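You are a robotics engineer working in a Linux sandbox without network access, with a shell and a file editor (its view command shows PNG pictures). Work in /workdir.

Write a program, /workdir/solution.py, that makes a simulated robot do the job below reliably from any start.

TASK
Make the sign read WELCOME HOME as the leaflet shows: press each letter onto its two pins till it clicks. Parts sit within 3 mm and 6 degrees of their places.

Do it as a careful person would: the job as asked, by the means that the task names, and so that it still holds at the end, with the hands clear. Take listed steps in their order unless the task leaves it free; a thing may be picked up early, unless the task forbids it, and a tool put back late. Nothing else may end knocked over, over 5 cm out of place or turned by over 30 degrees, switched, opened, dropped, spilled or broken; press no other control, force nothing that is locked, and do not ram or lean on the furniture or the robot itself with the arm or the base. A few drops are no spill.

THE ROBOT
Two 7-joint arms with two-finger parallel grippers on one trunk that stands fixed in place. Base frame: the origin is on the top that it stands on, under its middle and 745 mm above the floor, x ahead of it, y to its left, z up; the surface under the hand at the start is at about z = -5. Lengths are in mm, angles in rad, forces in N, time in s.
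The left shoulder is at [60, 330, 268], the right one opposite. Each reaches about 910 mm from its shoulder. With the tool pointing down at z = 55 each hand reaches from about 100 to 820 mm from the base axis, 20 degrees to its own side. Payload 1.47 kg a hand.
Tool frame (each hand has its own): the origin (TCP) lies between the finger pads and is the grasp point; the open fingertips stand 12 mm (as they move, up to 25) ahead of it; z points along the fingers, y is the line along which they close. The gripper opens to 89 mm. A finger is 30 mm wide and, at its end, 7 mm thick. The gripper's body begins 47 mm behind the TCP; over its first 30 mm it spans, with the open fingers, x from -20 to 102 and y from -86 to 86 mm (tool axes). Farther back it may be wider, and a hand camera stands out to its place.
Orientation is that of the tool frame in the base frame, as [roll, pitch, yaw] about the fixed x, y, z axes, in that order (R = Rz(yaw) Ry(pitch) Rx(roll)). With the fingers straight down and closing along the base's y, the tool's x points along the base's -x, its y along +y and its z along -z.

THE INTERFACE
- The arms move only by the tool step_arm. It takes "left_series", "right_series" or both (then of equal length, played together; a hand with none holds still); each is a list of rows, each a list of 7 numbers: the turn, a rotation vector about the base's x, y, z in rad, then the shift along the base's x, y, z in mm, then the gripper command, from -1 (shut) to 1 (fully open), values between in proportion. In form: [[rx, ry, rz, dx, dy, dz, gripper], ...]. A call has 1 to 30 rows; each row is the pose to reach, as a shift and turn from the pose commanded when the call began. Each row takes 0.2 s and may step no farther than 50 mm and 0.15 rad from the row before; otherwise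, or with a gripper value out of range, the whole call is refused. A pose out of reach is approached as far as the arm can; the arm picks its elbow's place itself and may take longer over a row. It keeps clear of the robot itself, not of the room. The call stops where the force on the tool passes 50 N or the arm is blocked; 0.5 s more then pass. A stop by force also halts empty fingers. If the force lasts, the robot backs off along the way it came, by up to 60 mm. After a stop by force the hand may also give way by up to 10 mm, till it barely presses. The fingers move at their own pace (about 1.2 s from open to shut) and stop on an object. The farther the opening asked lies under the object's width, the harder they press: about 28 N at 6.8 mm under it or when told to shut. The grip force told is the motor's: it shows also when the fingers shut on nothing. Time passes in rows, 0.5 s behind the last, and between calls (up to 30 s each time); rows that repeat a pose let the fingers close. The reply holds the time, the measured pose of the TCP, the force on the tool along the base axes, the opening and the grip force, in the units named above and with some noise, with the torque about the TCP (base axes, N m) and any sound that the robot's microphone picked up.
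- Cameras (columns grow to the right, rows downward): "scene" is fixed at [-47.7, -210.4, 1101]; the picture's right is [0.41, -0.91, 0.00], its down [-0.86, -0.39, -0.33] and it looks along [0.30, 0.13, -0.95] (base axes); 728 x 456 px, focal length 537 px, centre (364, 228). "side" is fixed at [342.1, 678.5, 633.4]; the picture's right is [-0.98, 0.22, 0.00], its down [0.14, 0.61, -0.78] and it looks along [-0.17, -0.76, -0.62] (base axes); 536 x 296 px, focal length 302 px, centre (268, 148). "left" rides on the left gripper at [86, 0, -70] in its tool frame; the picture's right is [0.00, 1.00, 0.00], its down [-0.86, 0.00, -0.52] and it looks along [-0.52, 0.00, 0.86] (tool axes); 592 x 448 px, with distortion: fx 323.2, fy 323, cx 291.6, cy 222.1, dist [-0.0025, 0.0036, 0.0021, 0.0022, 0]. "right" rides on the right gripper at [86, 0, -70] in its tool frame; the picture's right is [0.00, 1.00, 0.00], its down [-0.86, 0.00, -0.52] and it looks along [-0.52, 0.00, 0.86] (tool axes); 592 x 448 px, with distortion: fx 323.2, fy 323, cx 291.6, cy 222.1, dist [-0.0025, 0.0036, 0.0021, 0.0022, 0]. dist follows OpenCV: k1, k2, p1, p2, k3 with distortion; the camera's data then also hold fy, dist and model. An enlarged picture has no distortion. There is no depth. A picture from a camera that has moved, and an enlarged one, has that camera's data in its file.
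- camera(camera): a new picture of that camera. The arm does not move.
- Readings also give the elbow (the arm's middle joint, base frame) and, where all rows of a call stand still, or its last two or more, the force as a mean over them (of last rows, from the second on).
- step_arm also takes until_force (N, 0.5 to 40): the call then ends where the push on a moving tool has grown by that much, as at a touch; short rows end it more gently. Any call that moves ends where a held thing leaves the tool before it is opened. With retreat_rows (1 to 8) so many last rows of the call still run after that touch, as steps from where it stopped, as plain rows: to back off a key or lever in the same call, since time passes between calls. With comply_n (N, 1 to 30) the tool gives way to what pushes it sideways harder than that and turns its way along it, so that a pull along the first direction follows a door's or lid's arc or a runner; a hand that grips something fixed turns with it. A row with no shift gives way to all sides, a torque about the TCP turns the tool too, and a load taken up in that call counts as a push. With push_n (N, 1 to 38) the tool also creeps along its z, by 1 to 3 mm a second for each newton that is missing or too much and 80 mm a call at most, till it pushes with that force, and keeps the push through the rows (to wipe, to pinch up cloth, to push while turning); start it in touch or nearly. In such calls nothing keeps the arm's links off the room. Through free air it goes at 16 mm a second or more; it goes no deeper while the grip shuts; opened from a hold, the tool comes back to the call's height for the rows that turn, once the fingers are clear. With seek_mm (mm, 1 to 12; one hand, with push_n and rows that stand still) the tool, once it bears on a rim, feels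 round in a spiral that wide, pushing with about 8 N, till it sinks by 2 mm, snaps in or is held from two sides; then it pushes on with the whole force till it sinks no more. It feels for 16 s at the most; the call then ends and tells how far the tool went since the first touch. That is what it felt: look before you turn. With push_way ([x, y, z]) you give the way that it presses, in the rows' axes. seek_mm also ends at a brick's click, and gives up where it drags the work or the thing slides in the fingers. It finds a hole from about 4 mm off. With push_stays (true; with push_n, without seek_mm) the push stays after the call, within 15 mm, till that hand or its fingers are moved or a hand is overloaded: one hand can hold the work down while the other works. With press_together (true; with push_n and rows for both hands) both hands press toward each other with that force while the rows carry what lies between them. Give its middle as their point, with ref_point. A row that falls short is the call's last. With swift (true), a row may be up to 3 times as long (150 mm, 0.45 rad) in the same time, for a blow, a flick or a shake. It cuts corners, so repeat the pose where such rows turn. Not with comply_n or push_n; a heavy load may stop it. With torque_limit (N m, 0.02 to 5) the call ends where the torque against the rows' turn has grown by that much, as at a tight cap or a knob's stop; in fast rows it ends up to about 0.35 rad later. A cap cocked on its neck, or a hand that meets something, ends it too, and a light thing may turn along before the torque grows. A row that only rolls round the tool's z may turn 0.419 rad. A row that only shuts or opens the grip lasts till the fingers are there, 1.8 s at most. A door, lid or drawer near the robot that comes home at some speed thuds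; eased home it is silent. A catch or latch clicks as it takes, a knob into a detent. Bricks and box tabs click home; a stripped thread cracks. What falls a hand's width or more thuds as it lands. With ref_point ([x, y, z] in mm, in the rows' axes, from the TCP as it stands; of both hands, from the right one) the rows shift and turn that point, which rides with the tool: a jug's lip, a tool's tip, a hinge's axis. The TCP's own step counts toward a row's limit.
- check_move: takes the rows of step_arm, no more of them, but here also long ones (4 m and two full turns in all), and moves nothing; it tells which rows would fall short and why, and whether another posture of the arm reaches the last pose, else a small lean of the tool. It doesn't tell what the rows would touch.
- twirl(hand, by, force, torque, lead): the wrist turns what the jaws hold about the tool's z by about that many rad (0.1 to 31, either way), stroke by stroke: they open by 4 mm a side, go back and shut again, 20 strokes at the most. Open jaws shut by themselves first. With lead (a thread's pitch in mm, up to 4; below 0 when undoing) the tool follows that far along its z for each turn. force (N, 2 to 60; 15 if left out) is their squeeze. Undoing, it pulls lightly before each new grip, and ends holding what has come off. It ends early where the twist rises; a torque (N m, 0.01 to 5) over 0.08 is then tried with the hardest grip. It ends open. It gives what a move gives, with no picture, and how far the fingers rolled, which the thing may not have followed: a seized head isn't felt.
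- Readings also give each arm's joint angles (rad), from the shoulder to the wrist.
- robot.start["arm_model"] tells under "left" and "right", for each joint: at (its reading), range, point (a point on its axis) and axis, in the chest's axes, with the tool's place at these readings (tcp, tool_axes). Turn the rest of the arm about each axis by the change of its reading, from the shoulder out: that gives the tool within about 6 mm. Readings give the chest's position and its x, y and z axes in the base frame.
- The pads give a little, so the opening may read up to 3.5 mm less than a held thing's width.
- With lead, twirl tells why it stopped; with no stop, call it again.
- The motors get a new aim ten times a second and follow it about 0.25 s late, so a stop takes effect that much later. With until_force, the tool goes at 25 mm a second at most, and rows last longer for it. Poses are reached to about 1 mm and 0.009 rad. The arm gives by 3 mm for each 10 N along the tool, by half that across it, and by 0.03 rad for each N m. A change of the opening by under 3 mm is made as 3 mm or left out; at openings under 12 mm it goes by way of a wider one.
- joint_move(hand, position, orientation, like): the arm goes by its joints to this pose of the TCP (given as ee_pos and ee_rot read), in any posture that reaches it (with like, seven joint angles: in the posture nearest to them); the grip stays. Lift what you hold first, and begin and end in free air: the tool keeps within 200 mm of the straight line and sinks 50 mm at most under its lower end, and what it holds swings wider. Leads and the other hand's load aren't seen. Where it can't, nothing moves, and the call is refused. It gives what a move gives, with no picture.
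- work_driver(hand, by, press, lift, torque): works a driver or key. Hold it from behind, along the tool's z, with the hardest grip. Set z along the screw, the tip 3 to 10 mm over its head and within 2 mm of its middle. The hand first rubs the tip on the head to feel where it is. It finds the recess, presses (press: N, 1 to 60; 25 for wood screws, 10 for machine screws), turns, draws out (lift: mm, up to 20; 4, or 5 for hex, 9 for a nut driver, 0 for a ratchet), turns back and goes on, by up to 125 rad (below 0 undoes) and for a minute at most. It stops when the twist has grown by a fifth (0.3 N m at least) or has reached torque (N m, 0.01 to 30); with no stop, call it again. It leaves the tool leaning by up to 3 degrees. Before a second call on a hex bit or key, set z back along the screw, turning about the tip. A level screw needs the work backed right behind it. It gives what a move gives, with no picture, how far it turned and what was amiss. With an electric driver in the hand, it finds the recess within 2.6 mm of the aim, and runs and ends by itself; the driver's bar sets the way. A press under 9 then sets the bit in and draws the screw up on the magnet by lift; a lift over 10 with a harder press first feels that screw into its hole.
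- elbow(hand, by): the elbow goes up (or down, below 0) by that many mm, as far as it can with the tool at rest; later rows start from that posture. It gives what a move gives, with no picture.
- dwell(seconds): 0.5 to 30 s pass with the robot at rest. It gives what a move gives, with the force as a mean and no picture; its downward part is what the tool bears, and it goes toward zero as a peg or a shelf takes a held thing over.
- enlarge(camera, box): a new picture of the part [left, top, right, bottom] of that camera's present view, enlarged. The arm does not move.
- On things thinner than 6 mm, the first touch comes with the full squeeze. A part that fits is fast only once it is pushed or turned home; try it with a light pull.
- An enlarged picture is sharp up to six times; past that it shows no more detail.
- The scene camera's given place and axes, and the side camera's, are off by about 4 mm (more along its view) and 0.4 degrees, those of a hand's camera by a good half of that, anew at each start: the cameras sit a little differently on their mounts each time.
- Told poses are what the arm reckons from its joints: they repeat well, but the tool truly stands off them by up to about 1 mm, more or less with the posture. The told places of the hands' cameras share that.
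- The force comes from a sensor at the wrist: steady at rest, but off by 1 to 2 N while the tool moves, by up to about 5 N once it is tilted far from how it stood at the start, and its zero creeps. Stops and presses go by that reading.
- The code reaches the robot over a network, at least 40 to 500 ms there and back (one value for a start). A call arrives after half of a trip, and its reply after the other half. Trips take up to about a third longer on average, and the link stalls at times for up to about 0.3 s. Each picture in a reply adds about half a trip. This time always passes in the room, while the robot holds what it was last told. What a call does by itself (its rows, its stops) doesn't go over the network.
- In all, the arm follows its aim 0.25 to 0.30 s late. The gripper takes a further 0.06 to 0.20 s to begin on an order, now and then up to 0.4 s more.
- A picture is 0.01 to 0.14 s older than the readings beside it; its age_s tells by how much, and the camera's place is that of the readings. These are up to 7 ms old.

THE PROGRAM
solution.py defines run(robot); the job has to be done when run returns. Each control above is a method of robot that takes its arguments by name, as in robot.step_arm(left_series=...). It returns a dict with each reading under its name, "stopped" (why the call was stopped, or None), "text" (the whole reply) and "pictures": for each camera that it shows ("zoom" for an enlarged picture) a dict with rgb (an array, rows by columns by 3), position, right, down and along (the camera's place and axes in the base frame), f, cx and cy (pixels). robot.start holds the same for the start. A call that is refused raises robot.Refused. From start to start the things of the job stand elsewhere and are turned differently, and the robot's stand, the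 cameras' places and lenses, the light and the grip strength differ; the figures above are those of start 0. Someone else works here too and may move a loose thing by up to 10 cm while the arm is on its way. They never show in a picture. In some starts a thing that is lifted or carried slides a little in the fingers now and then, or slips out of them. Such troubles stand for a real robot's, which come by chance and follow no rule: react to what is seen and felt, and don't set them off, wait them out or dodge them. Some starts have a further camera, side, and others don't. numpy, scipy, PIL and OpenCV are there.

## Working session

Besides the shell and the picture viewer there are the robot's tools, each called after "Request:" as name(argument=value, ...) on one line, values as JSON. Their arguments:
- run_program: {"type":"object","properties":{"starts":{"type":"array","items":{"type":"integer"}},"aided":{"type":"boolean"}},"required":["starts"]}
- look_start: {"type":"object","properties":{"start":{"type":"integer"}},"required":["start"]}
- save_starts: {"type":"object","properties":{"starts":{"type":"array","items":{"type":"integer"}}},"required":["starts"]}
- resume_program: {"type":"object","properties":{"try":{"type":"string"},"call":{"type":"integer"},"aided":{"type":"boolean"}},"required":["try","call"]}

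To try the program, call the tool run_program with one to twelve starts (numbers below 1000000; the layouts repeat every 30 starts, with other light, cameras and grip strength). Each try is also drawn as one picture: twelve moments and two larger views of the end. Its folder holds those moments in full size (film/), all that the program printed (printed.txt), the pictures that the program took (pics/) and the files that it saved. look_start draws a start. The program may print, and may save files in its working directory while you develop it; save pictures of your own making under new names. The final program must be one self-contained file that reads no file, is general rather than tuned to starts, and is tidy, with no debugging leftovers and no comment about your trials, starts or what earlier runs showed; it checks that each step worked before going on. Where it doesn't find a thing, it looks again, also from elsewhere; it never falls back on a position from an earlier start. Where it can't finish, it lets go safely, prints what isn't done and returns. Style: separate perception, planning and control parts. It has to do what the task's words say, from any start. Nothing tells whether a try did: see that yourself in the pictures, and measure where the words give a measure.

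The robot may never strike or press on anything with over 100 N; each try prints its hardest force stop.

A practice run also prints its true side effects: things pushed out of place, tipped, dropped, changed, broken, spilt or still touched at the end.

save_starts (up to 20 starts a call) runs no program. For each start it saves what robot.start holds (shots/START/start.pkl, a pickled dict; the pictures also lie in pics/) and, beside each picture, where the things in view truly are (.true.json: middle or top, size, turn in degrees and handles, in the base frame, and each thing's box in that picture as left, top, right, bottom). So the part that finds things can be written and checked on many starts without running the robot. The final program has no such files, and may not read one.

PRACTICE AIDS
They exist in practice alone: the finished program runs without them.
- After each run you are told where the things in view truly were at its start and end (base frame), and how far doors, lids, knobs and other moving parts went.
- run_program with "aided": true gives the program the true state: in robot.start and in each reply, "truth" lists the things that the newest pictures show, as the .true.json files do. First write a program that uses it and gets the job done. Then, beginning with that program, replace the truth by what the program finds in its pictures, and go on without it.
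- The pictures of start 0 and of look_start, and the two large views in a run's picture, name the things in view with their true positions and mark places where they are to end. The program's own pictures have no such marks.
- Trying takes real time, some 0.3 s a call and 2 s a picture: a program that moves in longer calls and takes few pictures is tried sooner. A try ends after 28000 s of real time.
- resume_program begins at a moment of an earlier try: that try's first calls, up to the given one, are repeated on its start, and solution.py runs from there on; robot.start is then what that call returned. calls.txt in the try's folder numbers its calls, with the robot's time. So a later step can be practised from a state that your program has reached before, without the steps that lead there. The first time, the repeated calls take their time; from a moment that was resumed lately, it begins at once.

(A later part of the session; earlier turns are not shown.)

```bash
cd /workdir && ls && wc -l src/*.py && cat build.sh && cat src/50_task.py
```

```text
__pycache__
build.sh
dev
pics
runs
shots
solution.py
src
start0
   150 src/00_head.py
   213 src/10_models.py
   106 src/11_arm.py
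   190 src/20_view.py
    68 src/21_scene.py
    96 src/22_pins.py
   203 src/23_letters.py
   221 src/24_world.py
   557 src/30_plan.py
   115 src/40_control.py
   402 src/50_task.py
  2321 total
#!/bin/bash
# build.sh [final]
cd /workdir
if [ "$1" = final ]; then cat src/*.py | grep -v '#DBG' > solution.py; else (cat src/*.py; echo; cat dev/extra.py) > solution.py; fi
python3 -m py_compile solution.py; wc -l solution.py
# ======================================================================================
# Task
# ======================================================================================

class Job:
    TOUCH_FORCE, PIN_FORCE, PRESS_FORCE = 5.0, 4.0, 38.0
    STEPS, ROUNDS = 24, 2

    def __init__(self, robot):
        self.arms = Arms(robot)
        self.eyes = Eyes(robot, self.arms)
        self.world = self.eyes.world
        self.planner = Planner(self.world, {hand: self.arms.joints(hand) for hand in HANDS})
        self.clicked = set()

    # Getting about

    def move(self, hand, goal):
        """Takes an arm to a posture, planning anew where a leg is refused or ends off the route."""
        arms = self.arms
        riding = hand_spheres(arms.opening(hand))
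        laden = arms.load is not None and arms.load.hand == hand
        if laden:
            riding = np.r_[riding, arms.load.shape.spheres(inverse(arms.load.tool))]
        for care in range(5):
            if unlikeness(arms.joints(hand), goal).item() < 8:
                return
            room = Room(hand, self.world, arms.joints(OTHER[hand]))
            if all(self.reach(hand, stop) for stop in Router(room, riding, arms.joints(hand), goal, laden, care).route()):
                return
        self.world.refused[hand].append(goal)
        raise Trouble("the arm does not take the posture asked")

    def reach(self, hand, joints):
        try:
            self.arms.go_by_joints(hand, joints)
        except Refusal:
            print('  REFUSED', self.arms.joints(hand), joints, agility(joints), __import__('sys').exc_info()[1])  #DBG
            return False
        return unlikeness(self.arms.joints(hand), joints).item() < 60

    def park(self, hand):
        if unlikeness(self.arms.joints(hand), self.planner.parking[hand]).item() > 40:
            self.move(hand, self.planner.parking[hand])

    def go_to(self, stance):
        self.park(OTHER[stance.hand])
        self.move(stance.hand, stance.joints)

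    def rise(self, hand):
        """Takes a hand that is down among the things back to where it travels; straight up, over the board."""
        tool = self.arms.tool(hand)
        lack = self.world.table[2, 3] + self.planner.CARRY_HEIGHT + 20 - tool[2, 3]
        if lack > 8:
            self.arms.glide(hand, shift(z=lack + 5) @ tool if self.world.on_board(tool) else tool @ shift(z=-lack - 5))

    # Looking

    def look_from(self, stances):
        """Takes a hand's camera to the first of the stances that it can get to; returns its picture."""
        for stance in stances[:3]:
            with contextlib.suppress(Trouble):
                self.go_to(stance)
                self.arms.set_fingers(stance.hand, FULL_OPENING)
                self.planner.lookouts.append(stance.poses[0] @ CAMERA_MOUNT)
                return self.eyes.view(stance.hand)
        return self.eyes.view("scene")

    def look_at(self, spot):
        points = spot + at_height(np.r_[circle(30, 6), circle(80, 6)])
        return self.look_from(self.planner.viewpoints(spot, points, np.ones(len(points)), 225))

    def survey_board(self, ways_round=(0.0,)):
        pins = apply(self.world.board, self.world.free_pins())
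        for stance in self.planner.viewpoints(pins.mean(0), pins, np.ones(len(pins)), 270)[:6]:
            self.go_to(stance)
            if self.eyes.locate_board(stance.hand, ways_round):
                return True
        return False

    def find_board_anew(self, ways_round=(0.0,)):
        if self.arms.load:
            self.lay_down()
        for hand in HANDS:
            self.park(hand)
        self.eyes.spot_board()
        if not self.survey_board(ways_round):
            raise Trouble("the board's pins are not to be seen")

    def search(self, shape):
        """Looks for a letter: where the table is unseen, then from above with the arms aside, then everywhere."""
        world = self.world
        if world.loose_of(shape) or self.scan_table(shape, world.board[:3, 3], 14):
            return
        for hand in HANDS:
            self.park(hand)
        world.unseen[:] = True
        world.note_tumble(shape)
        if self.turns_up(shape, self.eyes.view("scene"), []):
            return
        for _ in range(2):
            if self.scan_table(shape, world.board[:3, 3], 16):
                return
            world.unseen[:] = True
        raise Impasse("no such letter is to be seen")

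    def scan_table(self, shape, first, looks):
        """Looks over unseen parts of the table, from a first spot outward, till one more letter of a shape shows."""
        world, left, checked = self.world, self.world.unseen.copy(), []
        for _ in range(looks):
            cells = world.cells[left & world.unseen]
            if not len(cells):
                break
            weights = np.exp(-np.linalg.norm(cells - first, axis=1) / 200)
            target = cells[(np.exp(-(spatial.distance.cdist(cells, cells) / 100) ** 2) @ weights).argmax()]
            print(' search', shape.name, len(cells), target)  #DBG
            if self.turns_up(shape, self.look_from(self.planner.viewpoints(target, cells, weights, 300)), checked):
                return True
            left &= np.linalg.norm(world.cells - target, axis=1) > 45
        return False

    def turns_up(self, shape, view, checked):
        """Whether one more letter of a shape shows in a picture, or on a closer look at what is unclear in it."""
        world, known = self.world, len(self.world.loose_of(shape))
        world.take_in(view)
        for spot in world.unexplained(view, world.loose)[:4 * (shape in world.tumbled)]:
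            if len(world.loose_of(shape)) <= known and all(np.linalg.norm(spot - other) > 50 for other in checked):
                print(' closer', spot)  #DBG
                checked.append(spot)
                world.take_in(self.look_at(spot))
        return len(world.loose_of(shape)) > known

    def find_fallen(self, shape, spot):
        """Looks for a letter that has slipped out over a spot."""
        world = self.world
        world.note_tumble(shape)
        if not self.turns_up(shape, self.look_at(spot), []):
            unseen = world.unseen.copy()
            world.doubt(spot, 280)
            if self.scan_table(shape, spot, 8):
                world.unseen &= unseen

    def measure_load(self, least_support=0.75):
        """Sees how the letter lies in the fingers now; returns the picture."""
        arms, load = self.arms, self.arms.load
        view = self.eyes.close_up(load.hand)
        tool = arms.tool(load.hand)
        pose, support = find_held_letter(view, load.shape, tool, arms.opening(load.hand), arms.load_pose())
        print('  held', round(support, 2), (load.tool @ inverse(tool) @ pose)[:3, 3], np.degrees(turn_between(np.eye(4), load.tool @ inverse(tool) @ pose)), 'w', self.arms.opening(load.hand))  #DBG
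        if support < least_support:
            raise Trouble("it does not show in the fingers")
        arms.load = replace(load, tool=inverse(pose) @ tool)
        return view

    # Handling letters

    def pick(self, slot):
        world = self.world
        for _ in range(8):
            self.search(slot.shape)
            plan = self.planner.pick(slot)
            if not plan:
                for letter in world.loose_of(slot.shape):
                    letter.detail = 0.0
                    world.take_in(self.look_at(letter.pose[:3, 3]))
                plan = self.planner.pick(slot)
            if not plan and world.loose_of(slot.shape):
                raise Impasse("the fingers cannot get round it")
            try:
                if plan and self.approach(*plan):
                    return
            except Trouble:
                if not self.arms.load:
                    self.planner.shun(plan[1])
                raise
        raise Trouble("it does not stay where it was seen")

    def approach(self, letter, hold, stance):
        """Goes over a letter, and grasps it if it still lies about as it did; tells whether so."""
        arms, world, planner = self.arms, self.world, self.planner
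        print(' pick', letter.pose[:3, 3], round(np.degrees(yaw_of(letter.pose))), hold.hand, (hold.shape.grips + [BY_THE_FACES]).index(hold.grip), 'lie', lie_of(letter.pose), 'lean', round(tilt_of(letter.pose @ hold.tool), 1), 'play', hold.play, 'cost', round(hold.cost, 1), round(stance.cost, 1))  #DBG
        if arms.asked[hold.hand] > hold.wide:
            arms.set_fingers(hold.hand, hold.wide)
        self.go_to(stance)
        arms.set_fingers(hold.hand, hold.wide)
        planned = letter.pose
        for seen, pose in self.eyes.look(hold.hand).items():
            if seen.shape is letter.shape and apart(pose, planned) < 20:
                print('  seen', pose[:3, 3], round(seen.support, 2), round(tilt_of(pose), 3))  #DBG
                seen.pose = as_it_stood(pose, planned) if lie_of(pose) == lie_of(planned) == ON_EDGE else pose
                stance = angle_between(seen.pose, planned) < 0.2 and planner.table_stance(
                    planner.room(hold.hand, seen), hold, seen.pose, hold.wide, arms.joints(hold.hand))
                if stance:
                    self.grasp(seen, hold, stance)
                return bool(stance)
        if letter in world.loose:
            world.loose.remove(letter)
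            world.doubt(planned[:3, 3], 60)
            raise Trouble("it does not show from over it")
        return False

    def grasp(self, letter, hold, stance):
        arms, hand = self.arms, hold.hand
        above, halfway, down = stance.poses
        arms.glide(hand, halfway, 1.5)
        if arms.feel_toward(hand, down, self.TOUCH_FORCE, 4.0) < 4.0:
            arms.set_fingers(hand, arms.SHUT)
            print('  grip', round(arms.opening(hand) - hold.grip.width, 1), arms.reading[hand + '_finger_force'], 'F', arms.reading[hand + '_wrist_force'], 'off', arms.way_to(hand, down)[3:])  #DBG
            if abs(arms.opening(hand) - hold.grip.width) < 3.5:
                arms.load = hold
                self.world.loose.remove(letter)
            else:
                arms.set_fingers(hand, hold.wide)
        else: print('  STOP short', arms.way_to(hand, down)[3:], arms.reading['text'][:1500])  #DBG
        arms.glide(hand, above)
        if not arms.load:
            raise Trouble("the fingers did not get hold of it")

    def let_go(self):
        load, self.arms.load = self.arms.load, None
        self.arms.set_fingers(load.hand, load.loose)

    def lay_down(self, slot=None):
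        """Lays the held letter on the table; with a slot, so that it can be taken in a hold that suits it."""
        arms, hand, shape = self.arms, self.arms.load.hand, self.arms.load.shape
        spot, stance = self.planner.lay_down(arms.load, arms.tool(hand)[:3, 3], slot)
        print(' lay', spot[:3, 3], round(stance.cost, 1))  #DBG
        self.go_to(stance)
        if arms.load.grip is not BY_THE_FACES:
            with contextlib.suppress(Trouble):
                self.measure_load()
        tool = spot @ arms.load.release @ arms.load.tool
        arms.glide(hand, shift(z=30) @ tool)
        if arms.feel_toward(hand, shift(z=-4) @ tool, 3.0) > 15:
            self.world.doubt(spot[:3, 3], 70)
            raise Trouble("something lies where it was to go")
        self.world.loose.append(Letter(shape, spot @ arms.load.rest, detail=1.0))
        self.let_go()
        arms.glide(hand, arms.tool(hand) @ shift(z=-25))
        arms.glide(hand, stance.poses[0])

    def mount(self, slot, stance):
        """Lines the held letter up with its pins, slides it onto them and lets go."""
        arms, hand = self.arms, stance.hand
        print(' mount', round(stance.cost, 1))  #DBG
        self.go_to(stance)
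        seat = self.eyes.locate_seat(self.measure_load(), slot)
        if seat is None:
            self.find_board_anew()
            raise Trouble("its pins were not where they had been")
        seat = slot.shape.nearest_fit(seat, arms.load_pose())
        tool = seat @ arms.load.tool
        arms.glide(hand, shift(z=self.planner.ENTRY_HEIGHT) @ tool, 0.8)
        print('  above', arms.way_to(hand, tool) * (57, 57, 57, 1, 1, 1))  #DBG
        arms.sounds = ""
        self.slide_on(hand, shift(z=1.0) @ tool)
        if not arms.clicked():
            self.measure_load(0.6)
            pose = arms.load_pose()
            print('  sits', (pose - seat)[:3, 3], np.degrees(turn_between(seat, pose)))  #DBG
            if apart(pose, seat) > 3.5 or (pose - seat)[2, 3] > 5.0 or angle_between(pose, seat) > 0.1:
                raise Trouble("it did not slide onto its pins")
        self.world.filled.append(slot)
        self.let_go()
        self.rise(hand)

    def slide_on(self, hand, tool):
        """Lowers the tool to a pose, working the held letter over the pins' tips where it catches on them."""
        arms = self.arms
        for ease in (arms.wiggle, arms.wiggle, arms.seek):
            arms.feel_toward(hand, tool, self.PIN_FORCE, 2.0)
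            print('  down', (inverse(tool) @ arms.tool(hand))[:3, 3], arms.reading[hand + '_wrist_force'])  #DBG
            if (arms.tool(hand) - tool)[2, 3] < 3.0:
                return
            ease(hand)

    def press(self, slot, hand):
        """Presses on a letter that sits on its pins till it clicks."""
        arms = self.arms
        for stance in (self.planner.press_stances(slot, hand) * 3)[:3]:
            if arms.clicked():
                break
            arms.set_fingers(stance.hand, arms.SHUT)
            self.go_to(stance)
            arms.glide(stance.hand, shift(z=10) @ stance.poses[1], 1.2)
            arms.feel_toward(stance.hand, shift(z=-24) @ stance.poses[1], self.PRESS_FORCE, 1.0)
            print('  tip press', stance.hand, arms.way_to(stance.hand, stance.poses[1])[3:], arms.reading[stance.hand + '_wrist_force'], bool(arms.reading['stopped']))  #DBG
            arms.glide(stance.hand, stance.poses[0])
        if arms.clicked():
            self.clicked.add(slot)
        elif slot.shape.reversible and slot.shape in self.world.tumbled:
            self.world.filled.remove(slot)
            self.world.loose.append(Letter(slot.shape, self.world.seat(slot) @ slot.shape.look_alikes[-1], detail=1.0))
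            raise Trouble("it does not click, so it may have landed face down")
        else: print('  NO CLICK')  #DBG

    # The leaflet's steps

    def advance(self, slot, regrip):
        """Takes the next step toward having a slot's letter clicked onto its pins."""
        arms, planner = self.arms, self.planner
        if slot not in self.world.filled:
            if not arms.load:
                self.pick(slot)
            stance = None if regrip else planner.board_stance(planner.room(arms.load.hand), arms.load, slot)
            if not stance or stance.cost > min(planner.mounting_costs(slot).values()) + planner.REGRIP_COST:
                self.lay_down(slot)
                return False
            self.mount(slot, stance)
        self.press(slot, min(HANDS, key=lambda hand: apart(arms.tool(hand), self.world.seat(slot))))
        return True

    def recover(self):
        """Gets the hands clear after a trouble, and looks for a letter that has slipped out."""
        arms, lost = self.arms, None
        if arms.load_is_lost():
            lost, spot, arms.load = arms.load, arms.load_pose()[:3, 3], None
        for hand in HANDS:
            self.rise(hand)
        if lost:
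            spot[2] = self.world.table[2, 3] + LETTER_THICKNESS
            self.find_fallen(lost.shape, spot)

    def fill(self, slot):
        misses, self.arms.sounds = 0, ""
        for _ in range(self.STEPS):
            try:
                self.recover()
                misses = misses if self.arms.load else 0
                if self.advance(slot, regrip=misses >= 3):
                    return
            except Trouble as trouble:
                print(f"Trouble with {slot.name}: {trouble}.")
                misses += 1
                if isinstance(trouble, Impasse):
                    return
                if self.arms.load and not self.arms.load_is_lost():
                    self.planner.shun(self.arms.load)

    def put_away(self):
        """Lays down what is still held, and takes both hands clear."""
        for _ in range(3):
            with contextlib.suppress(Trouble):
                self.recover()
                if self.arms.load:
                    self.lay_down()
                for hand in HANDS:
                    self.park(hand)
                return

    def inspect(self):
        """Looks the sign over; returns the slots whose letters do not show in their places."""
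        world = self.world
        doubtful = list(world.filled)
        for distance in (260, 200, 160, 230):
            if doubtful:
                spots = np.array([world.seat(slot)[:3, 3] for slot in doubtful])
                view = self.look_from(self.planner.viewpoints(spots.mean(0), spots, np.ones(len(spots)), distance))
                doubtful = [slot for slot in doubtful if not self.eyes.shows_mounted(view, slot)]
        print('RESULT', len(world.filled) - len(doubtful), len(self.clicked), self.arms.reading['time_s'])  #DBG
        return doubtful

    def begin(self):
        either_way = (0.0, np.pi)
        if not self.survey_board(either_way):
            self.find_board_anew(either_way)
        self.eyes.locate_leaflet()
        print('board', self.world.board[:3, 3], np.degrees(yaw_of(self.world.board)), 'leaflet', self.world.leaflet[:3, 3], ''.join(l.shape.name for l in self.world.loose))  #DBG

    def to_do(self):
        return [slot for slot in SLOTS if slot not in self.clicked]

    def work(self):
        for _ in range(self.ROUNDS):
            for slot in self.to_do():
                print('SLOT', slot.shape.name, self.arms.reading['time_s'])  #DBG
                self.fill(slot)
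                if self.arms.load:
                    self.put_away()
            doubtful = self.inspect()
            self.world.filled = [slot for slot in self.world.filled if slot in self.clicked or slot not in doubtful]
            if not self.to_do():
                break
        if self.to_do():
            raise Trouble("no further try is left")
        if doubtful:
            raise Trouble(f"not seen in place: {', '.join(slot.name for slot in doubtful)}")


def run(robot):
    try:
        job = Job(robot)
    except Trouble as trouble:
        print(f"No letter is put on: {trouble}.")
        return
    try:
        job.begin()
        job.work()
        print("The sign reads WELCOME HOME.")
    except Trouble as trouble:
        print(f"Not clicked on: {', '.join(slot.name for slot in job.to_do()) or 'nothing'} ({trouble}).")
    job.put_away()
```

```bash
cd /workdir && cat src/30_plan.py
```

```text
# ======================================================================================
# Planning
# ======================================================================================

def postures(hand, pose, spare=0.07):
    """Postures that reach a pose, sampled along the last joint's range."""
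    pose = mirror_pose(hand, pose) @ inverse(TOOL_AT_ZERO)
    upper, fore = JOINT_POINTS[3], JOINT_POINTS[4] - JOINT_POINTS[3]
    q7 = np.arange(-3.0, 3.0, 0.025)
    wrist = pose[:3, :3] @ rot_z(-q7)
    reach = apply(pose, JOINT_POINTS[6]) - SHOULDER + wrist @ (JOINT_POINTS[5] - JOINT_POINTS[6])
    length = np.linalg.norm(reach, axis=1)
    ahead, hinge, found = reach / length[:, None], wrist[:, :, 1], []
    with np.errstate(invalid="ignore", divide="ignore"):
        q4 = np.arccos((length ** 2 - upper @ upper - fore @ fore) / (2 * np.sqrt(upper @ upper * (fore @ fore))))
        q4 += np.arctan2(upper[0], upper[2]) - np.arctan2(fore[0], fore[2])
        bent = upper + rot_y(q4) @ fore
        slant = np.arctan2(bent[:, 0], bent[:, 2])
        along = (hinge * ahead).sum(1)
        across = hinge - along[:, None] * ahead
        size = np.linalg.norm(across, axis=1, keepdims=True)
        cosine = -(along / np.tan(q4 - slant))[:, None] / size
        for swing, side in itertools.product((1, -1), repeat=2):
            out = (cosine * across + swing * np.sqrt(1 - cosine ** 2) * np.cross(ahead, across)) / size
            arm = np.stack([out, np.cross(ahead, out), ahead], -1) @ rot_y(-slant)
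            rest = (arm @ rot_y(q4)).transpose(0, 2, 1) @ wrist
            found.append(np.c_[np.arctan2(side * arm[:, 1, 2], side * arm[:, 0, 2]), side * np.arccos(arm[:, 2, 2]),
                               np.arctan2(side * arm[:, 2, 1], -side * arm[:, 2, 0]), q4,
                               np.arctan2(-rest[:, 0, 1], rest[:, 1, 1]),
                               np.arctan2(-rest[:, 2, 0], rest[:, 2, 2]), q7])
    found = np.concatenate(found)
    return found[room_to_turn(found).min(1) > spare]


def room_to_turn(joints):
    return np.minimum(joints - JOINT_RANGE[:, 0], JOINT_RANGE[:, 1] - joints)


def strain(joints):
    """How awkward postures are: a swung elbow, a twisted wrist, joints near their ends."""
    swing = link_frames(joints)[3][0][:, 2, 1]
    near_ends = np.maximum(0.35 - room_to_turn(joints), 0).sum(1)
    return 3 * np.abs(swing) + 0.7 * np.abs(joints[:, 2]) + 2 * np.abs(joints[:, 4]) + 8 * near_ends


def agility(joints):
    """How far a posture is from one in which the tool cannot move in some direction."""
    poses = tool_poses("right", joints + np.r_[np.zeros((1, 7)), 1e-4 * np.eye(7)])
    rates = [np.r_[(pose - poses[0])[:3, 3] / 400, turn_between(poses[0], pose)] for pose in poses[1:]]
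    return 1e4 * np.linalg.svd(rates, compute_uv=False)[-1]


def figure(joints):
    """Where the elbow, the wrist and the hand's camera stand; much alike for postures that look alike."""
    frames = link_frames(joints)
    marks = ((1, (0, 20, 0)), (3, (52, -60, 293)), (5, (-25, -100, 635)), (7, (-187, 0, 812)))
    return np.concatenate([frames[link][0] @ point + frames[link][1] for link, point in marks], 1)


def unlikeness(these, those):
    """For each pair of postures, about how far the arm's parts stand apart."""
    return spatial.distance.cdist(figure(np.atleast_2d(these)), figure(np.atleast_2d(those)))


def gaps(centres, radii, others, other_radii):
    """For each set of spheres, the least gap to the other spheres."""
    squares = ((centres ** 2).sum(-1)[..., None] + (others ** 2).sum(-1)[..., None, :]
               - 2 * centres @ np.swapaxes(others, -1, -2))
    return (np.sqrt(np.maximum(squares, 0)) - radii[:, None] - other_radii).min((1, 2))


class Room:
    """The free space of one arm while the other one stands still."""

    SELF_MARGIN, SHOULDER_MARGIN, MAST_MARGIN, ARM_MARGIN, WALL_MARGIN = 6.0, 26.0, 4.0, 20.0, 25.0
    LINK_MARGIN, FINGER_MARGIN, LEAFLET_MARGIN = 8.0, 1.0, 5.0
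    HEADROOM = 96.0

    def __init__(self, hand, world, other_joints, without=()):
        self.hand, self.level = hand, world.table[2, 3]
        self.to_table, self.to_leaflet = inverse(world.table), inverse(world.leaflet)
        self.robot = np.r_[MAST_SPHERES + (0, 0, 0, self.MAST_MARGIN),
                           standing_spheres(OTHER[hand], other_joints) + (0, 0, 0, self.ARM_MARGIN)]
        self.feet = np.r_[OWN_FOOT, OTHER_FOOT] * (*MIRROR[hand], 1)
        self.refused = np.reshape(world.refused[hand], (-1, 7))
        self.leaflet = world.leaflet_body()
        self.walls = np.concatenate(world.walls())
        self.low_things = world.low_things(without)
        self.pin_tops = apply(world.board, world.free_pins() + (0, 0, PIN_HEIGHT - 2.5))

    def clearance(self, joints, riding):
        """For each posture, the room to spare round the arm, and that round the fingertips and their load."""
        centres, radii = arm_spheres(self.hand, joints, riding)

        def links(first, beyond=None):
            part = slice(LINK_STARTS[first], beyond and LINK_STARTS[beyond])
            return centres[:, part], radii[part]

        arm, tips = self.space_round(*links(2))
        to_itself = np.minimum(gaps(*links(5), *links(0, 3)), gaps(*links(7), *links(3, 6))) - self.SELF_MARGIN
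        to_shoulder = gaps(*links(7), *links(1, 2)) - self.SHOULDER_MARGIN
        to_refused = unlikeness(joints, self.refused).min(1, initial=np.inf) - 40
        return np.min([arm, to_itself, to_shoulder, to_refused, self.space_to_feet(*links(6))], 0), tips

    def space_to_feet(self, centres, radii):
        return gaps(centres, radii, self.feet[:, :3], self.feet[:, 3])

    def space_round(self, centres, radii):
        """For each set of spheres, the room to spare round the thick ones, and that round the slim ones."""
        ground = centres[..., 2] - self.level
        low = ground - radii < 80
        points = centres[low]
        to_pins = np.maximum(points[:, None] - self.pin_tops, (-np.inf, -np.inf, 0))
        ground[low] = np.min([ground[low], np.linalg.norm(to_pins, axis=2).min(1, initial=99.0) - 2.5]
                             + [distance_to(thing, points) for thing in self.low_things], 0)
        ground, slim = ground - radii, radii < 10
        spare = [gaps(centres, radii, self.robot[:, :3], self.robot[:, 3]),
                 (distance_to(self.leaflet, centres) - radii - np.where(slim, 0.3, 1) * self.LEAFLET_MARGIN).min(1),
                 ((centres @ self.walls[:, :3].T - self.walls[:, 3]).min(2) - radii).min(1) - self.WALL_MARGIN,
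                 ground[:, ~slim].min(1) - self.LINK_MARGIN]
        return np.min(spare, 0), ground[:, slim].min(1) - self.FINGER_MARGIN

    def straying(self, joints):
        """For each posture, by how much the tool is too high, too near the table's edge and too near the leaflet to carry a letter."""
        places = tool_poses(self.hand, joints)[:, :3, 3]
        on_table, by_leaflet = np.abs(apply(self.to_table, places)), np.abs(apply(self.to_leaflet, places))
        return np.c_[on_table[:, 2] - self.HEADROOM, (on_table[:, :2] + 70 - TABLE_HALF).max(1),
                     (LEAFLET_HALF - by_leaflet[:, :2] + 40).min(1)]

    def takes_hand(self, poses, riding):
        """Whether there is room for the hand alone in all of the poses."""
        spheres = np.array([apply(pose, riding[:, :3]) for pose in poses]), riding[:, 3]
        return self.space_to_feet(*spheres).min() > 0 and np.min(self.space_round(*spheres)) > 0

    def stance(self, poses, opening, near=None):
        """The best way to take the tool along a short run of poses, or None.

        With `near`, the arm has to begin in about that posture.
        """
        riding = hand_spheres(opening)
        if not self.takes_hand(poses, riding):
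            return None
        chain = [postures(self.hand, poses[0])]
        if near is not None:
            jumps = unlikeness(near, chain[0])[0]
            chain[0] = chain[0][jumps == jumps.min(initial=120.0)]
        else:
            chain[0] = chain[0][strain(chain[0]).argsort()]
            chain[0] = chain[0][np.sort(np.unique((chain[0] / 0.3).round(), axis=0, return_index=True)[1])]
        for pose in poses[1:]:
            options = postures(self.hand, pose) if len(chain[0]) else []
            if not len(options):
                return None
            jumps = spatial.distance.cdist(chain[-1], options)
            jumps = np.minimum(jumps, np.where(np.abs(chain[-1][:, 1:2]) < 0.2, unlikeness(chain[-1], options) / 200, 9))
            chain = [part[jumps.min(1) < 0.6] for part in chain + [options[jumps.argmin(1)]]]
        costs = np.max([strain(part) for part in chain], 0)
        order, best = costs.argsort(), None
        for batch in np.split(order, range(1, len(order), 12)):
            if not len(batch) or best and best.cost < costs[batch[0]] + 0.1:
                break
            joints = np.concatenate([part[batch] for part in chain])
            arm, tips = (spare.reshape(len(chain), -1).min(0) for spare in self.clearance(joints, riding))
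            totals = np.where(np.minimum(arm, tips) > 0, costs[batch] + 6 * np.maximum(1 - arm / 20, 0) ** 2, np.inf)
            if totals.min() < (best.cost if best else np.inf):
                best = Stance(self.hand, poses, chain[0][batch[totals.argmin()]], float(totals.min()))
        return best

    def sees(self, joints, points):
        """Which points the hand's camera has in clear view from a posture."""
        camera = tool_poses(self.hand, joints[None])[0] @ CAMERA_MOUNT
        local, rays = apply(inverse(camera), points), points - camera[:3, 3]
        spheres = np.r_[self.robot, standing_spheres(self.hand, joints)] - (*camera[:3, 3], 0)
        spheres = spheres[np.linalg.norm(spheres[:, :3], axis=1) > 65]
        shares = np.clip(rays @ spheres[:, :3].T / (rays ** 2).sum(1, keepdims=True), 0, 1)
        passing = np.linalg.norm(shares[..., None] * rays[:, None] - spheres[:, :3], axis=2) - spheres[:, 3]
        trail = camera[:3, 3] + np.linspace(0, 1, 20)[:, None, None] * rays
        return ((np.abs(local[:, :2]) + 30 < local[:, 2:] * CAMERA_FIELD).all(1) & (passing > 25 * shares).all(1)
                & (distance_to(self.leaflet, trail).min(0) > 10) & (-rays[:, 2] > 0.6 * np.linalg.norm(rays, axis=1)))


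@dataclass
class Stance:
    """A run of tool poses, and the posture in which the arm begins it."""
    hand: str
    poses: list
    joints: np.ndarray
    cost: float


class Router:
    """Finds postures between which an arm can move its joints evenly without touching anything."""

    SPARE = 10.0
    # Changes of posture that keep an upright tool upright.
    UPRIGHT_MOVES = np.array([(0.5, 0, 0, 0, 0, 0, 0), (0, 0.3, 0, 0, 0, -0.3, 0),
                              (0, 0, 0, 0.3, 0, -0.3, 0), (0, 0, 0, 0, 0, 0, 1.2)])
    random = np.random.default_rng(0)

    def __init__(self, room, riding, start, goal, laden=False, care=0):
        """A `laden` tool stays low over the table if it can. With more `care`, the route has shorter legs."""
        self.room, self.riding, self.ends, self.care = room, riding, np.array([start, goal]), care
        self.end_spare = np.minimum(*room.clearance(self.ends, riding)) - 1.0
        self.leeway = np.maximum(room.straying(self.ends).max(0) + 8, 0.0 if laden else np.inf)

    def route(self):
        lifts = (0, 12, 45, 110, 260)[self.care // 2 * 2:]
        for freedom in (0.1, 0.4, 0.15, 0.15, 0.4):
            direct = (self.level_route(lift, taut) for lift in lifts for taut in (0, 1, 0.5, 1.6) if lift < self.leeway[0] + 25)
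            route = next((route for route in direct if all(map(self.free, route, route[1:]))), None) or self.search(freedom)
            if route:
                route = self.shorten(route)
                return [stop for a, b in zip(route, route[1:]) for stop in self.legs(a, b)]
            self.leeway = 3 * self.leeway + (30, 10, 20)
        raise Trouble("no free way for the arm")

    def free(self, a, b):
        count = 2 + int(np.abs(b - a) @ (60, 60, 40, 40, 20, 20, 8))
        steps = np.linspace(a, b, count)
        if (self.room.straying(steps) > self.leeway).any():
            return False
        for joints in (steps[::-8], steps):
            away = np.linalg.norm(joints[:, None] - self.ends, axis=2)
            needed = np.minimum(self.SPARE, (self.end_spare + 25 * away).min(1))
            if (np.minimum(*self.room.clearance(joints, self.riding)) < needed).any():
                return False
        return True

    def level_route(self, lift, taut):
        """A route on which the tool keeps `lift` above its height, on the joints' arc or pulled `taut` toward its chord."""
        shares = np.linspace(0, 1, 6)[slice(None) if lift else slice(1, -1), None]
        between = self.ends[0] + shares * (self.ends[1] - self.ends[0])
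        first, last = tool_poses(self.room.hand, self.ends)[:, :3, 3]
        route = [self.ends[0]]
        for joints, pose, on_chord in zip(between, tool_poses(self.room.hand, between), first + shares * (last - first)):
            pose[:3, 3] += (on_chord - pose[:3, 3]) * (taut, taut, 1) + (0, 0, lift)
            options = postures(self.room.hand, pose)
            jumps = np.linalg.norm(options - joints, axis=1)
            route.append(options[jumps.argmin()] if jumps.min(initial=9.0) < 0.5 + lift / 200 + taut / 2 else joints)
        return route + [self.ends[1]]

    def search(self, freedom):
        """Grows a random tree from either end until the two meet; the more `freedom`, the more the tool may tilt."""
        trees = [[[end]] for end in self.ends]
        for count in range(700):
            grown, other = trees[count % 2], trees[1 - count % 2]
            aim = self.ends[0] + self.random.random() * (self.ends[1] - self.ends[0])
            aim = grown[self.random.integers(len(grown))][-1] if count % 4 < 2 else aim
            aim = aim + self.random.normal(size=4) @ self.UPRIGHT_MOVES + self.random.normal(0, freedom, 7)
            if self.grow(grown, self.levelled(aim), self.random.uniform(0.1, 0.9)):
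                while self.grow(other, grown[-1][-1], 0.4):
                    if np.allclose(other[-1][-1], grown[-1][-1]):
                        return (grown[-1] + other[-1][-2::-1])[::1 - 2 * (count % 2)]
        return None

    def grow(self, tree, aim, stride):
        """Lengthens the tree's nearest branch by a stride toward a posture, if that way is free."""
        distances = np.linalg.norm([path[-1] for path in tree] - aim, axis=1)
        branch, distance = tree[distances.argmin()], distances.min()
        tip = aim if distance < stride else self.levelled(branch[-1] + (aim - branch[-1]) * stride / distance)
        if np.linalg.norm(aim - tip) > max(0.0, distance - 0.3 * stride) or not self.free(branch[-1], tip):
            return False
        tree.append(branch + [tip])
        return True

    def levelled(self, joints):
        """A posture nearby, within the joints' range, with the tool at a height at which it may travel."""
< truncated lines 268-282 >
...the robot finds each posture."""
        places = tool_poses(self.room.hand, np.linspace(a, b, 13))[:, :3, 3]
        bulge = np.linalg.norm(places - np.linspace(places[0], places[-1], 13), axis=1).max()
        stride = (np.abs(b - a) * (1, 1, 1, 1, 1, 1, min(1, self.care / 2))).max() * (1 + self.care)
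        if bulge < 120 and places[:, 2].min() > places[[0, -1], 2].min() - 30 and stride < max(0.2, 18 * agility(b) ** 2):
            return [b]
        middle = max((a + share * (b - a) for share in (0.5, 0.35, 0.65)), key=lambda stop: min(agility(stop), 0.25))
        return self.legs(a, middle) + self.legs(middle, b)


@dataclass(frozen=True, eq=False)
class Hold:
    """A way to hold a letter: `tool` is the tool's pose in the letter's frame.

    On a spot of the table, the letter is let go in the pose `release`, and comes to lie in the pose `rest`.
    """
    shape: Shape
    hand: str
    grip: Grip
    tool: np.ndarray
    cost: float
    play: float
    release: np.ndarray
    rest: np.ndarray

    def family(self):
        """The same for holds that differ only a little."""
        return self.shape, self.hand, self.grip, *np.round(self.tool[:3, 0] * 0.8)

    @property
    def wide(self):
        """The opening with which the fingers come down round the letter."""
        return self.grip.width + self.play + 12 * self.grip.in_notch

    @property
    def loose(self):
        """The opening with which they let go of it."""
        return self.grip.width + 7


def leaning_tool(tips, lean, opening):
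    """The tool's pose with the fingertips at a place, leaning toward its camera's side."""
    return tips @ turn((0, lean, 0)) @ shift(z=finger_reach(opening)) @ FINGERS_DOWN


def gripping_tool(grip, lie, yaw, lean, offset, depth):
    """The tool's pose on a letter that lies flat, with the fingertips so far down its sides."""
    tips = shift(grip.x, grip.y, 0, grip.yaw + yaw) @ (FLIPS[1] if lie == FACE_DOWN else shift())
    return leaning_tool(tips @ shift(offset, 0, 15 * abs(np.sin(lean)) - depth), lean, grip.width)


def level_holds(shape, lie):
    """Holds that keep a letter flat: each grip either way round, more or less aslant, deep or shallow."""
    slants = [(0.0, 0.0, 0.0)] + [(side * lean, side * offset, cost) for side in (1, -1) for lean, offset, cost
                                  in ((0.2, -2.4, 1.5), (0.4, -4.0, 3.0), (0.5, 4.0, 4.5))]
    bites = ((13.0, 14.0, 0.0), (10.5, 14.0, 0.7), (13.0, 7.0, 1.2), (10.5, 7.0, 1.9), (7.0, 7.0, 3.0))
    rest, delay = (FLAT, 0.0) if lie == FACE_UP else (FLAT @ FLIPS[1], 6.0)
    for hand, grip, yaw, (lean, offset, slant_cost), (depth, play, bite_cost) in itertools.product(
            HANDS, shape.grips, (0, np.pi), slants, bites):
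        if not lean or depth > 10 and not grip.in_notch:
            tool = gripping_tool(grip, lie, yaw, lean, offset, depth)
            yield Hold(shape, hand, grip, tool, delay + grip.cost + slant_cost + bite_cost, play, rest, rest)


def raising_holds(shape):
    """Holds so far aslant that a letter which lies face down can be stood on a side."""
    for (lean, offset, cost), grip, yaw in itertools.product(((-0.95, 8.7, 0.0), (0.55, -6.8, 1.0)), shape.grips, (0, np.pi)):
        tool = gripping_tool(grip, FACE_DOWN, yaw, lean, offset, 13.0)
        tips = at_height(rectangle(15, grip.width / 2 + 10), finger_reach(grip.width))
        stand = min(shape.stands, key=lambda stand: (stand @ tool)[2, 2])
        if grip.firm and not grip.in_notch and abs((stand @ tool)[2, 1]) < 0.25 and apply(stand @ tool, tips)[:, 2].min() > 3.5:
            yield from (Hold(shape, hand, grip, tool, cost + grip.cost, 14.0, stand, stand) for hand in HANDS)


def tipping_holds(shape):
    """Holds by the faces of a standing letter, to lean it over till it sinks onto its back."""
    for lean, play, stand, yaw in itertools.product((0.0, 0.5, -0.5), (24.0, 11.0), shape.stands, (0, np.pi)):
        rim = apply(stand, shape.rims(1.0)[0])
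        height = max(19.0, rim[np.abs(rim[:, 0]) < 11, 2].max() - 13.0) + 12 * abs(np.sin(lean))
        tool = inverse(stand) @ leaning_tool(shift(z=height, yaw=yaw), lean, LETTER_THICKNESS)
        release, rest = (shift(y=-22) @ turn((-angle, 0, 0)) @ shift(y=-LETTER_THICKNESS / 2) @ stand
                         for angle in (0.85, np.pi / 2))
        cost = 6 * abs(lean) + 2 * (play < 20)
        yield from (Hold(shape, hand, BY_THE_FACES, tool, cost, play, release, rest) for hand in HANDS)


@functools.cache
def holds_for(shape, lie):
    if lie == ON_EDGE:
        holds = tipping_holds(shape)
    else:
        holds = itertools.chain(level_holds(shape, lie), raising_holds(shape) if lie == FACE_DOWN else ())
    return sorted(holds, key=lambda hold: hold.cost)


@functools.cache
def pressing_tools(shape, lean):
    """For each heading, the tool's pose with shut fingertips on a letter, and how far round its middle they bear."""
    sole, tools = at_height(grid(np.arange(-13, 14) * (not lean), np.arange(-5, 6))), []

    def margin(tips):
        points = apply(tips, sole)
        return (points[shape.covers(points), :2] @ circle(1.0).T).max(0, initial=-99).min()

    for yaw in np.arange(8) * np.pi / 4:
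        spots = shape.holes * 0.85 if lean else grid(*[np.arange(-8, 9)] * 2)
        tips = max((shift(*spot, 0, yaw) for spot in spots), key=lambda tips: margin(tips) - 0.1 * apart(tips, FLAT))
        tools.append((leaning_tool(tips, lean, 0.0) @ shift(x=-15 * np.sign(lean)), margin(tips)))
    return tools


class Planner:
    """Chooses letters, holds, stances and places to look from. The idle arm is taken to be parked."""

    CARRY_HEIGHT, ENTRY_HEIGHT = 52.0, 23.0
    REGRIP_COST = 4.0

    def __init__(self, world, joints):
        self.world = world
        self.penalties, self.lookouts = collections.Counter(), []
        self.parking = {hand: self.parking_posture(Room(hand, world, joints[OTHER[hand]])) for hand in HANDS}

    def room(self, hand, *without):
        return Room(hand, self.world, self.parking[OTHER[hand]], without)

    @staticmethod
    def parking_posture(room):
        stances = []
        for outward in (1.2, 0.9, 0.6, 0.3, 0.0, -0.3, -0.6):
            pose = shift(*SHOULDER[:2], 0, -outward) @ shift(250, 0, 300) @ FINGERS_DOWN
            stance = room.stance([mirror_pose(room.hand, pose)], FULL_OPENING)
            if stance:
                stances.append((stance.cost - outward / 2, stance.joints))
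        if not stances:
            raise Trouble("no room to park an arm")
        return cheapest_first(stances)[0]

    def shun(self, hold):
        self.penalties[hold.family] += 2.5

    def table_stance(self, room, hold, pose, opening, near=None):
        """For taking a letter that lies in a pose, or for laying it down there."""
        tool = pose @ hold.tool
        poses = [tool @ shift(z=-share * self.CARRY_HEIGHT) for share in (1, 0.5, 0)]
        poses[0][2, 3] = tool[2, 3] + self.CARRY_HEIGHT
        return room.stance(poses, opening, near) if tool[2, 2] < -0.3 else None

    def hover_pose(self, tool, hold, slot):
        """From here the camera sees the slot's pins just ahead of the letter in the fingers."""
        def slopes(points):
            rays = points - CAMERA_MOUNT[:3, 3]
            return rays[:, 0] / rays[:, 2]

        raised = shift(z=self.CARRY_HEIGHT - BOARD_THICKNESS) @ tool
        eye, tips = (raised @ CAMERA_MOUNT)[:3, 3], apply(self.world.board, slot.pins + (0, 0, PIN_HEIGHT))
        edge = slopes(apply(inverse(hold.tool), at_height(hold.shape.outline, -LETTER_THICKNESS))).max()
        for slope in np.arange(-0.3, -0.05, 0.02):
            ray = raised[:3, :3] @ (slope, 0, 1)
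            hover = shift(*(tips.mean(0) - eye - ray * (tips[0, 2] - eye[2]) / ray[2])) @ raised
            if slopes(apply(inverse(hover), tips)).min() > edge + 0.08:
                break
        return hover

    def board_stance(self, room, hold, slot):
        """For putting a held letter on its pins."""
        if hold.tool[2, 2] > -0.95 or not hold.grip.firm:
            return None
        tools = [self.world.seat(slot) @ fit @ hold.tool for fit in slot.shape.fits]
        runs = [[self.hover_pose(tool, hold, slot), shift(z=self.ENTRY_HEIGHT) @ tool, shift(z=3) @ tool] for tool in tools]
        stances = [room.stance(poses, hold.loose) for poses in runs]
        return min(filter(None, stances), key=lambda stance: stance.cost, default=None)

    def press_stances(self, slot, hand):
        """For pressing on a mounted letter with shut fingers, the best first."""
        options = []
        for lean, room in itertools.product((0.0, 0.25, -0.25), [self.room(side, slot) for side in HANDS]):
            if lean and len(options) > 2:
                break
            for tool, margin in pressing_tools(slot.shape, lean):
                stance = room.stance([shift(z=height) @ self.world.seat(slot) @ tool for height in (36, 2)], 0.0)
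                if stance:
                    options.append((stance.cost + 2 * (room.hand != hand) - min(margin, 3) / 2, stance))
        return cheapest_first(options)

    def mounting_costs(self, slot):
        """What it takes to put the slot's letter on in each hold, leaving out those not worth it."""
        rooms, costs = {hand: self.room(hand, *self.world.loose_of(slot.shape)) for hand in HANDS}, {}
        for hold in holds_for(slot.shape, FACE_UP):
            if 0.5 * hold.cost < min(costs.values(), default=np.inf) + 0.4 * self.REGRIP_COST:
                stance = self.board_stance(rooms[hold.hand], hold, slot)
                if stance:
                    costs[hold] = stance.cost + 0.5 * hold.cost + self.penalties[hold.family]
        if not costs:
            raise Impasse("its pins are out of reach")
        return costs

    def pick(self, slot):
        """The cheapest (letter, hold, stance) that gets a letter on its way to a slot, or None.

        A letter that lies askew comes before all others.
        """
        world, mounting = self.world, self.mounting_costs(slot)
        least, best = min(mounting.values()), None
        for letter in world.loose_of(slot.shape):
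            rooms = {hand: self.room(hand, letter) for hand in HANDS}
            distance = apart(letter.pose, world.seat(slot)) / 500 if world.lies_ready(letter.pose) else -50
            on_pins = world.on_board(letter.pose) and tilt_of(letter.pose) < 0.1
            costs = {hold: distance + hold.cost + self.penalties[hold.family] + 40 * on_pins * tilt_of(hold.tool)
                     + min(mounting.get(hold, np.inf) - least, self.REGRIP_COST)
                     for lie in (FACE_UP, ON_EDGE, FACE_DOWN) if abs(letter.pose[2, 2] - lie) < 0.7
                     for hold in holds_for(slot.shape, lie)}
            for hold in sorted(costs, key=costs.get):
                if best and best[0] < costs[hold]:
                    break
                stance = self.table_stance(rooms[hold.hand], hold, letter.pose, hold.wide)
                if stance and (not best or costs[hold] + stance.cost < best[0]):
                    best = (costs[hold] + stance.cost, letter, hold, stance)
        return best and best[1:]

    def free_spots(self, hands, near):
        """Bare spots of the table, those first that lie near a place and the board, and within easy reach."""
        world = self.world
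        spots = at_height(world.cells[~world.unseen, :2], world.table[2, 3])
        space = np.min([distance_to(thing, spots) for thing in world.low_things() + [world.leaflet_body()]], 0)
        space = np.minimum(space, (TABLE_HALF - np.abs(apply(inverse(world.table), spots)[:, :2])).min(1))
        costs = spatial.distance.cdist(spots, [world.board[:3, 3], near]) @ (1 / 400, 1 / 300) + np.maximum(70 - space, 0) / 20
        for hand in hands:
            reach = np.linalg.norm((spots - SHOULDER * MIRROR[hand])[:, :2], axis=1)
            costs += np.maximum(np.abs(reach - 420) - 150, 0) / 25
        chosen = []
        for k in costs.argsort():
            if space[k] > 44 and all(np.linalg.norm(spots[k] - spot) > 50 for spot in chosen):
                chosen.append(spots[k])
        return chosen[:16]

    def next_holds(self, hold, slot):
        """The best holds, with their costs, in which a letter laid down from this hold can go on to a slot."""
        lie = lie_of(hold.rest)
        costs = self.mounting_costs(slot) if lie == FACE_UP else {
            taker: 0.3 * taker.cost + (hold.rest @ taker.tool)[2, 2] for taker in holds_for(hold.shape, lie)}
        takers = sorted((taker for taker in costs if taker.play > 10), key=costs.get)[:4]
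        return {taker: 3 * (costs[taker] - costs[takers[0]]) for taker in takers}

    def lay_down(self, hold, near, slot=None):
        """(spot, stance) for laying a held letter on the table, so that it can go on to a slot from there."""
        takers = self.next_holds(hold, slot) if slot else {}
        rooms, best = {hand: self.room(hand) for hand in HANDS}, (np.inf, None, None)
        for rank, place in enumerate(self.free_spots({hold.hand} | {taker.hand for taker in list(takers)[:1]}, near)):
            if best[0] < 0.6 + 0.3 * rank:
                break
            for yaw in np.arange(8) * np.pi / 4:
                spot = shift(*place, yaw)
                stance = self.table_stance(rooms[hold.hand], hold, spot @ hold.release, hold.loose)
                if stance and stance.cost < best[0]:
                    nexts = {taker: self.table_stance(rooms[taker.hand], taker, spot @ hold.rest, taker.wide) for taker in takers}
                    costs = [found.cost + takers[taker] for taker, found in nexts.items() if found]
                    best = min(best, (stance.cost + min(costs, default=30.0 * bool(takers)), spot, stance),
                               key=lambda option: option[0])
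        if best[1] is None:
            raise Trouble("no bare spot to lay it on")
        return best[1:]

    def viewpoints(self, target, points, weights, distance):
        """Stances from which a hand's camera looks at a target; fresh ones that show most of the points come first."""
        options = []
        for room, (yaw, slant) in itertools.product(map(self.room, HANDS), grid(np.arange(8) * np.pi / 4, (0.15, 0.5))):
            eye = shift(*target, yaw + yaw_of(self.world.board)) @ shift(np.sin(slant) * distance, 0, np.cos(slant) * distance)
            stance = room.stance([eye @ FINGERS_DOWN @ shift(*-CAMERA_MOUNT[:3, 3])], FULL_OPENING)
            share = weights @ room.sees(stance.joints, points) / weights.sum() if stance else 0.0
            if share > 0:
                staleness = sum(apart(eye, earlier) < 70 for earlier in self.lookouts)
                options.append((0.06 * stance.cost + 0.1 * slant - share * 0.85 ** staleness, stance))
        return cheapest_first(options)
```

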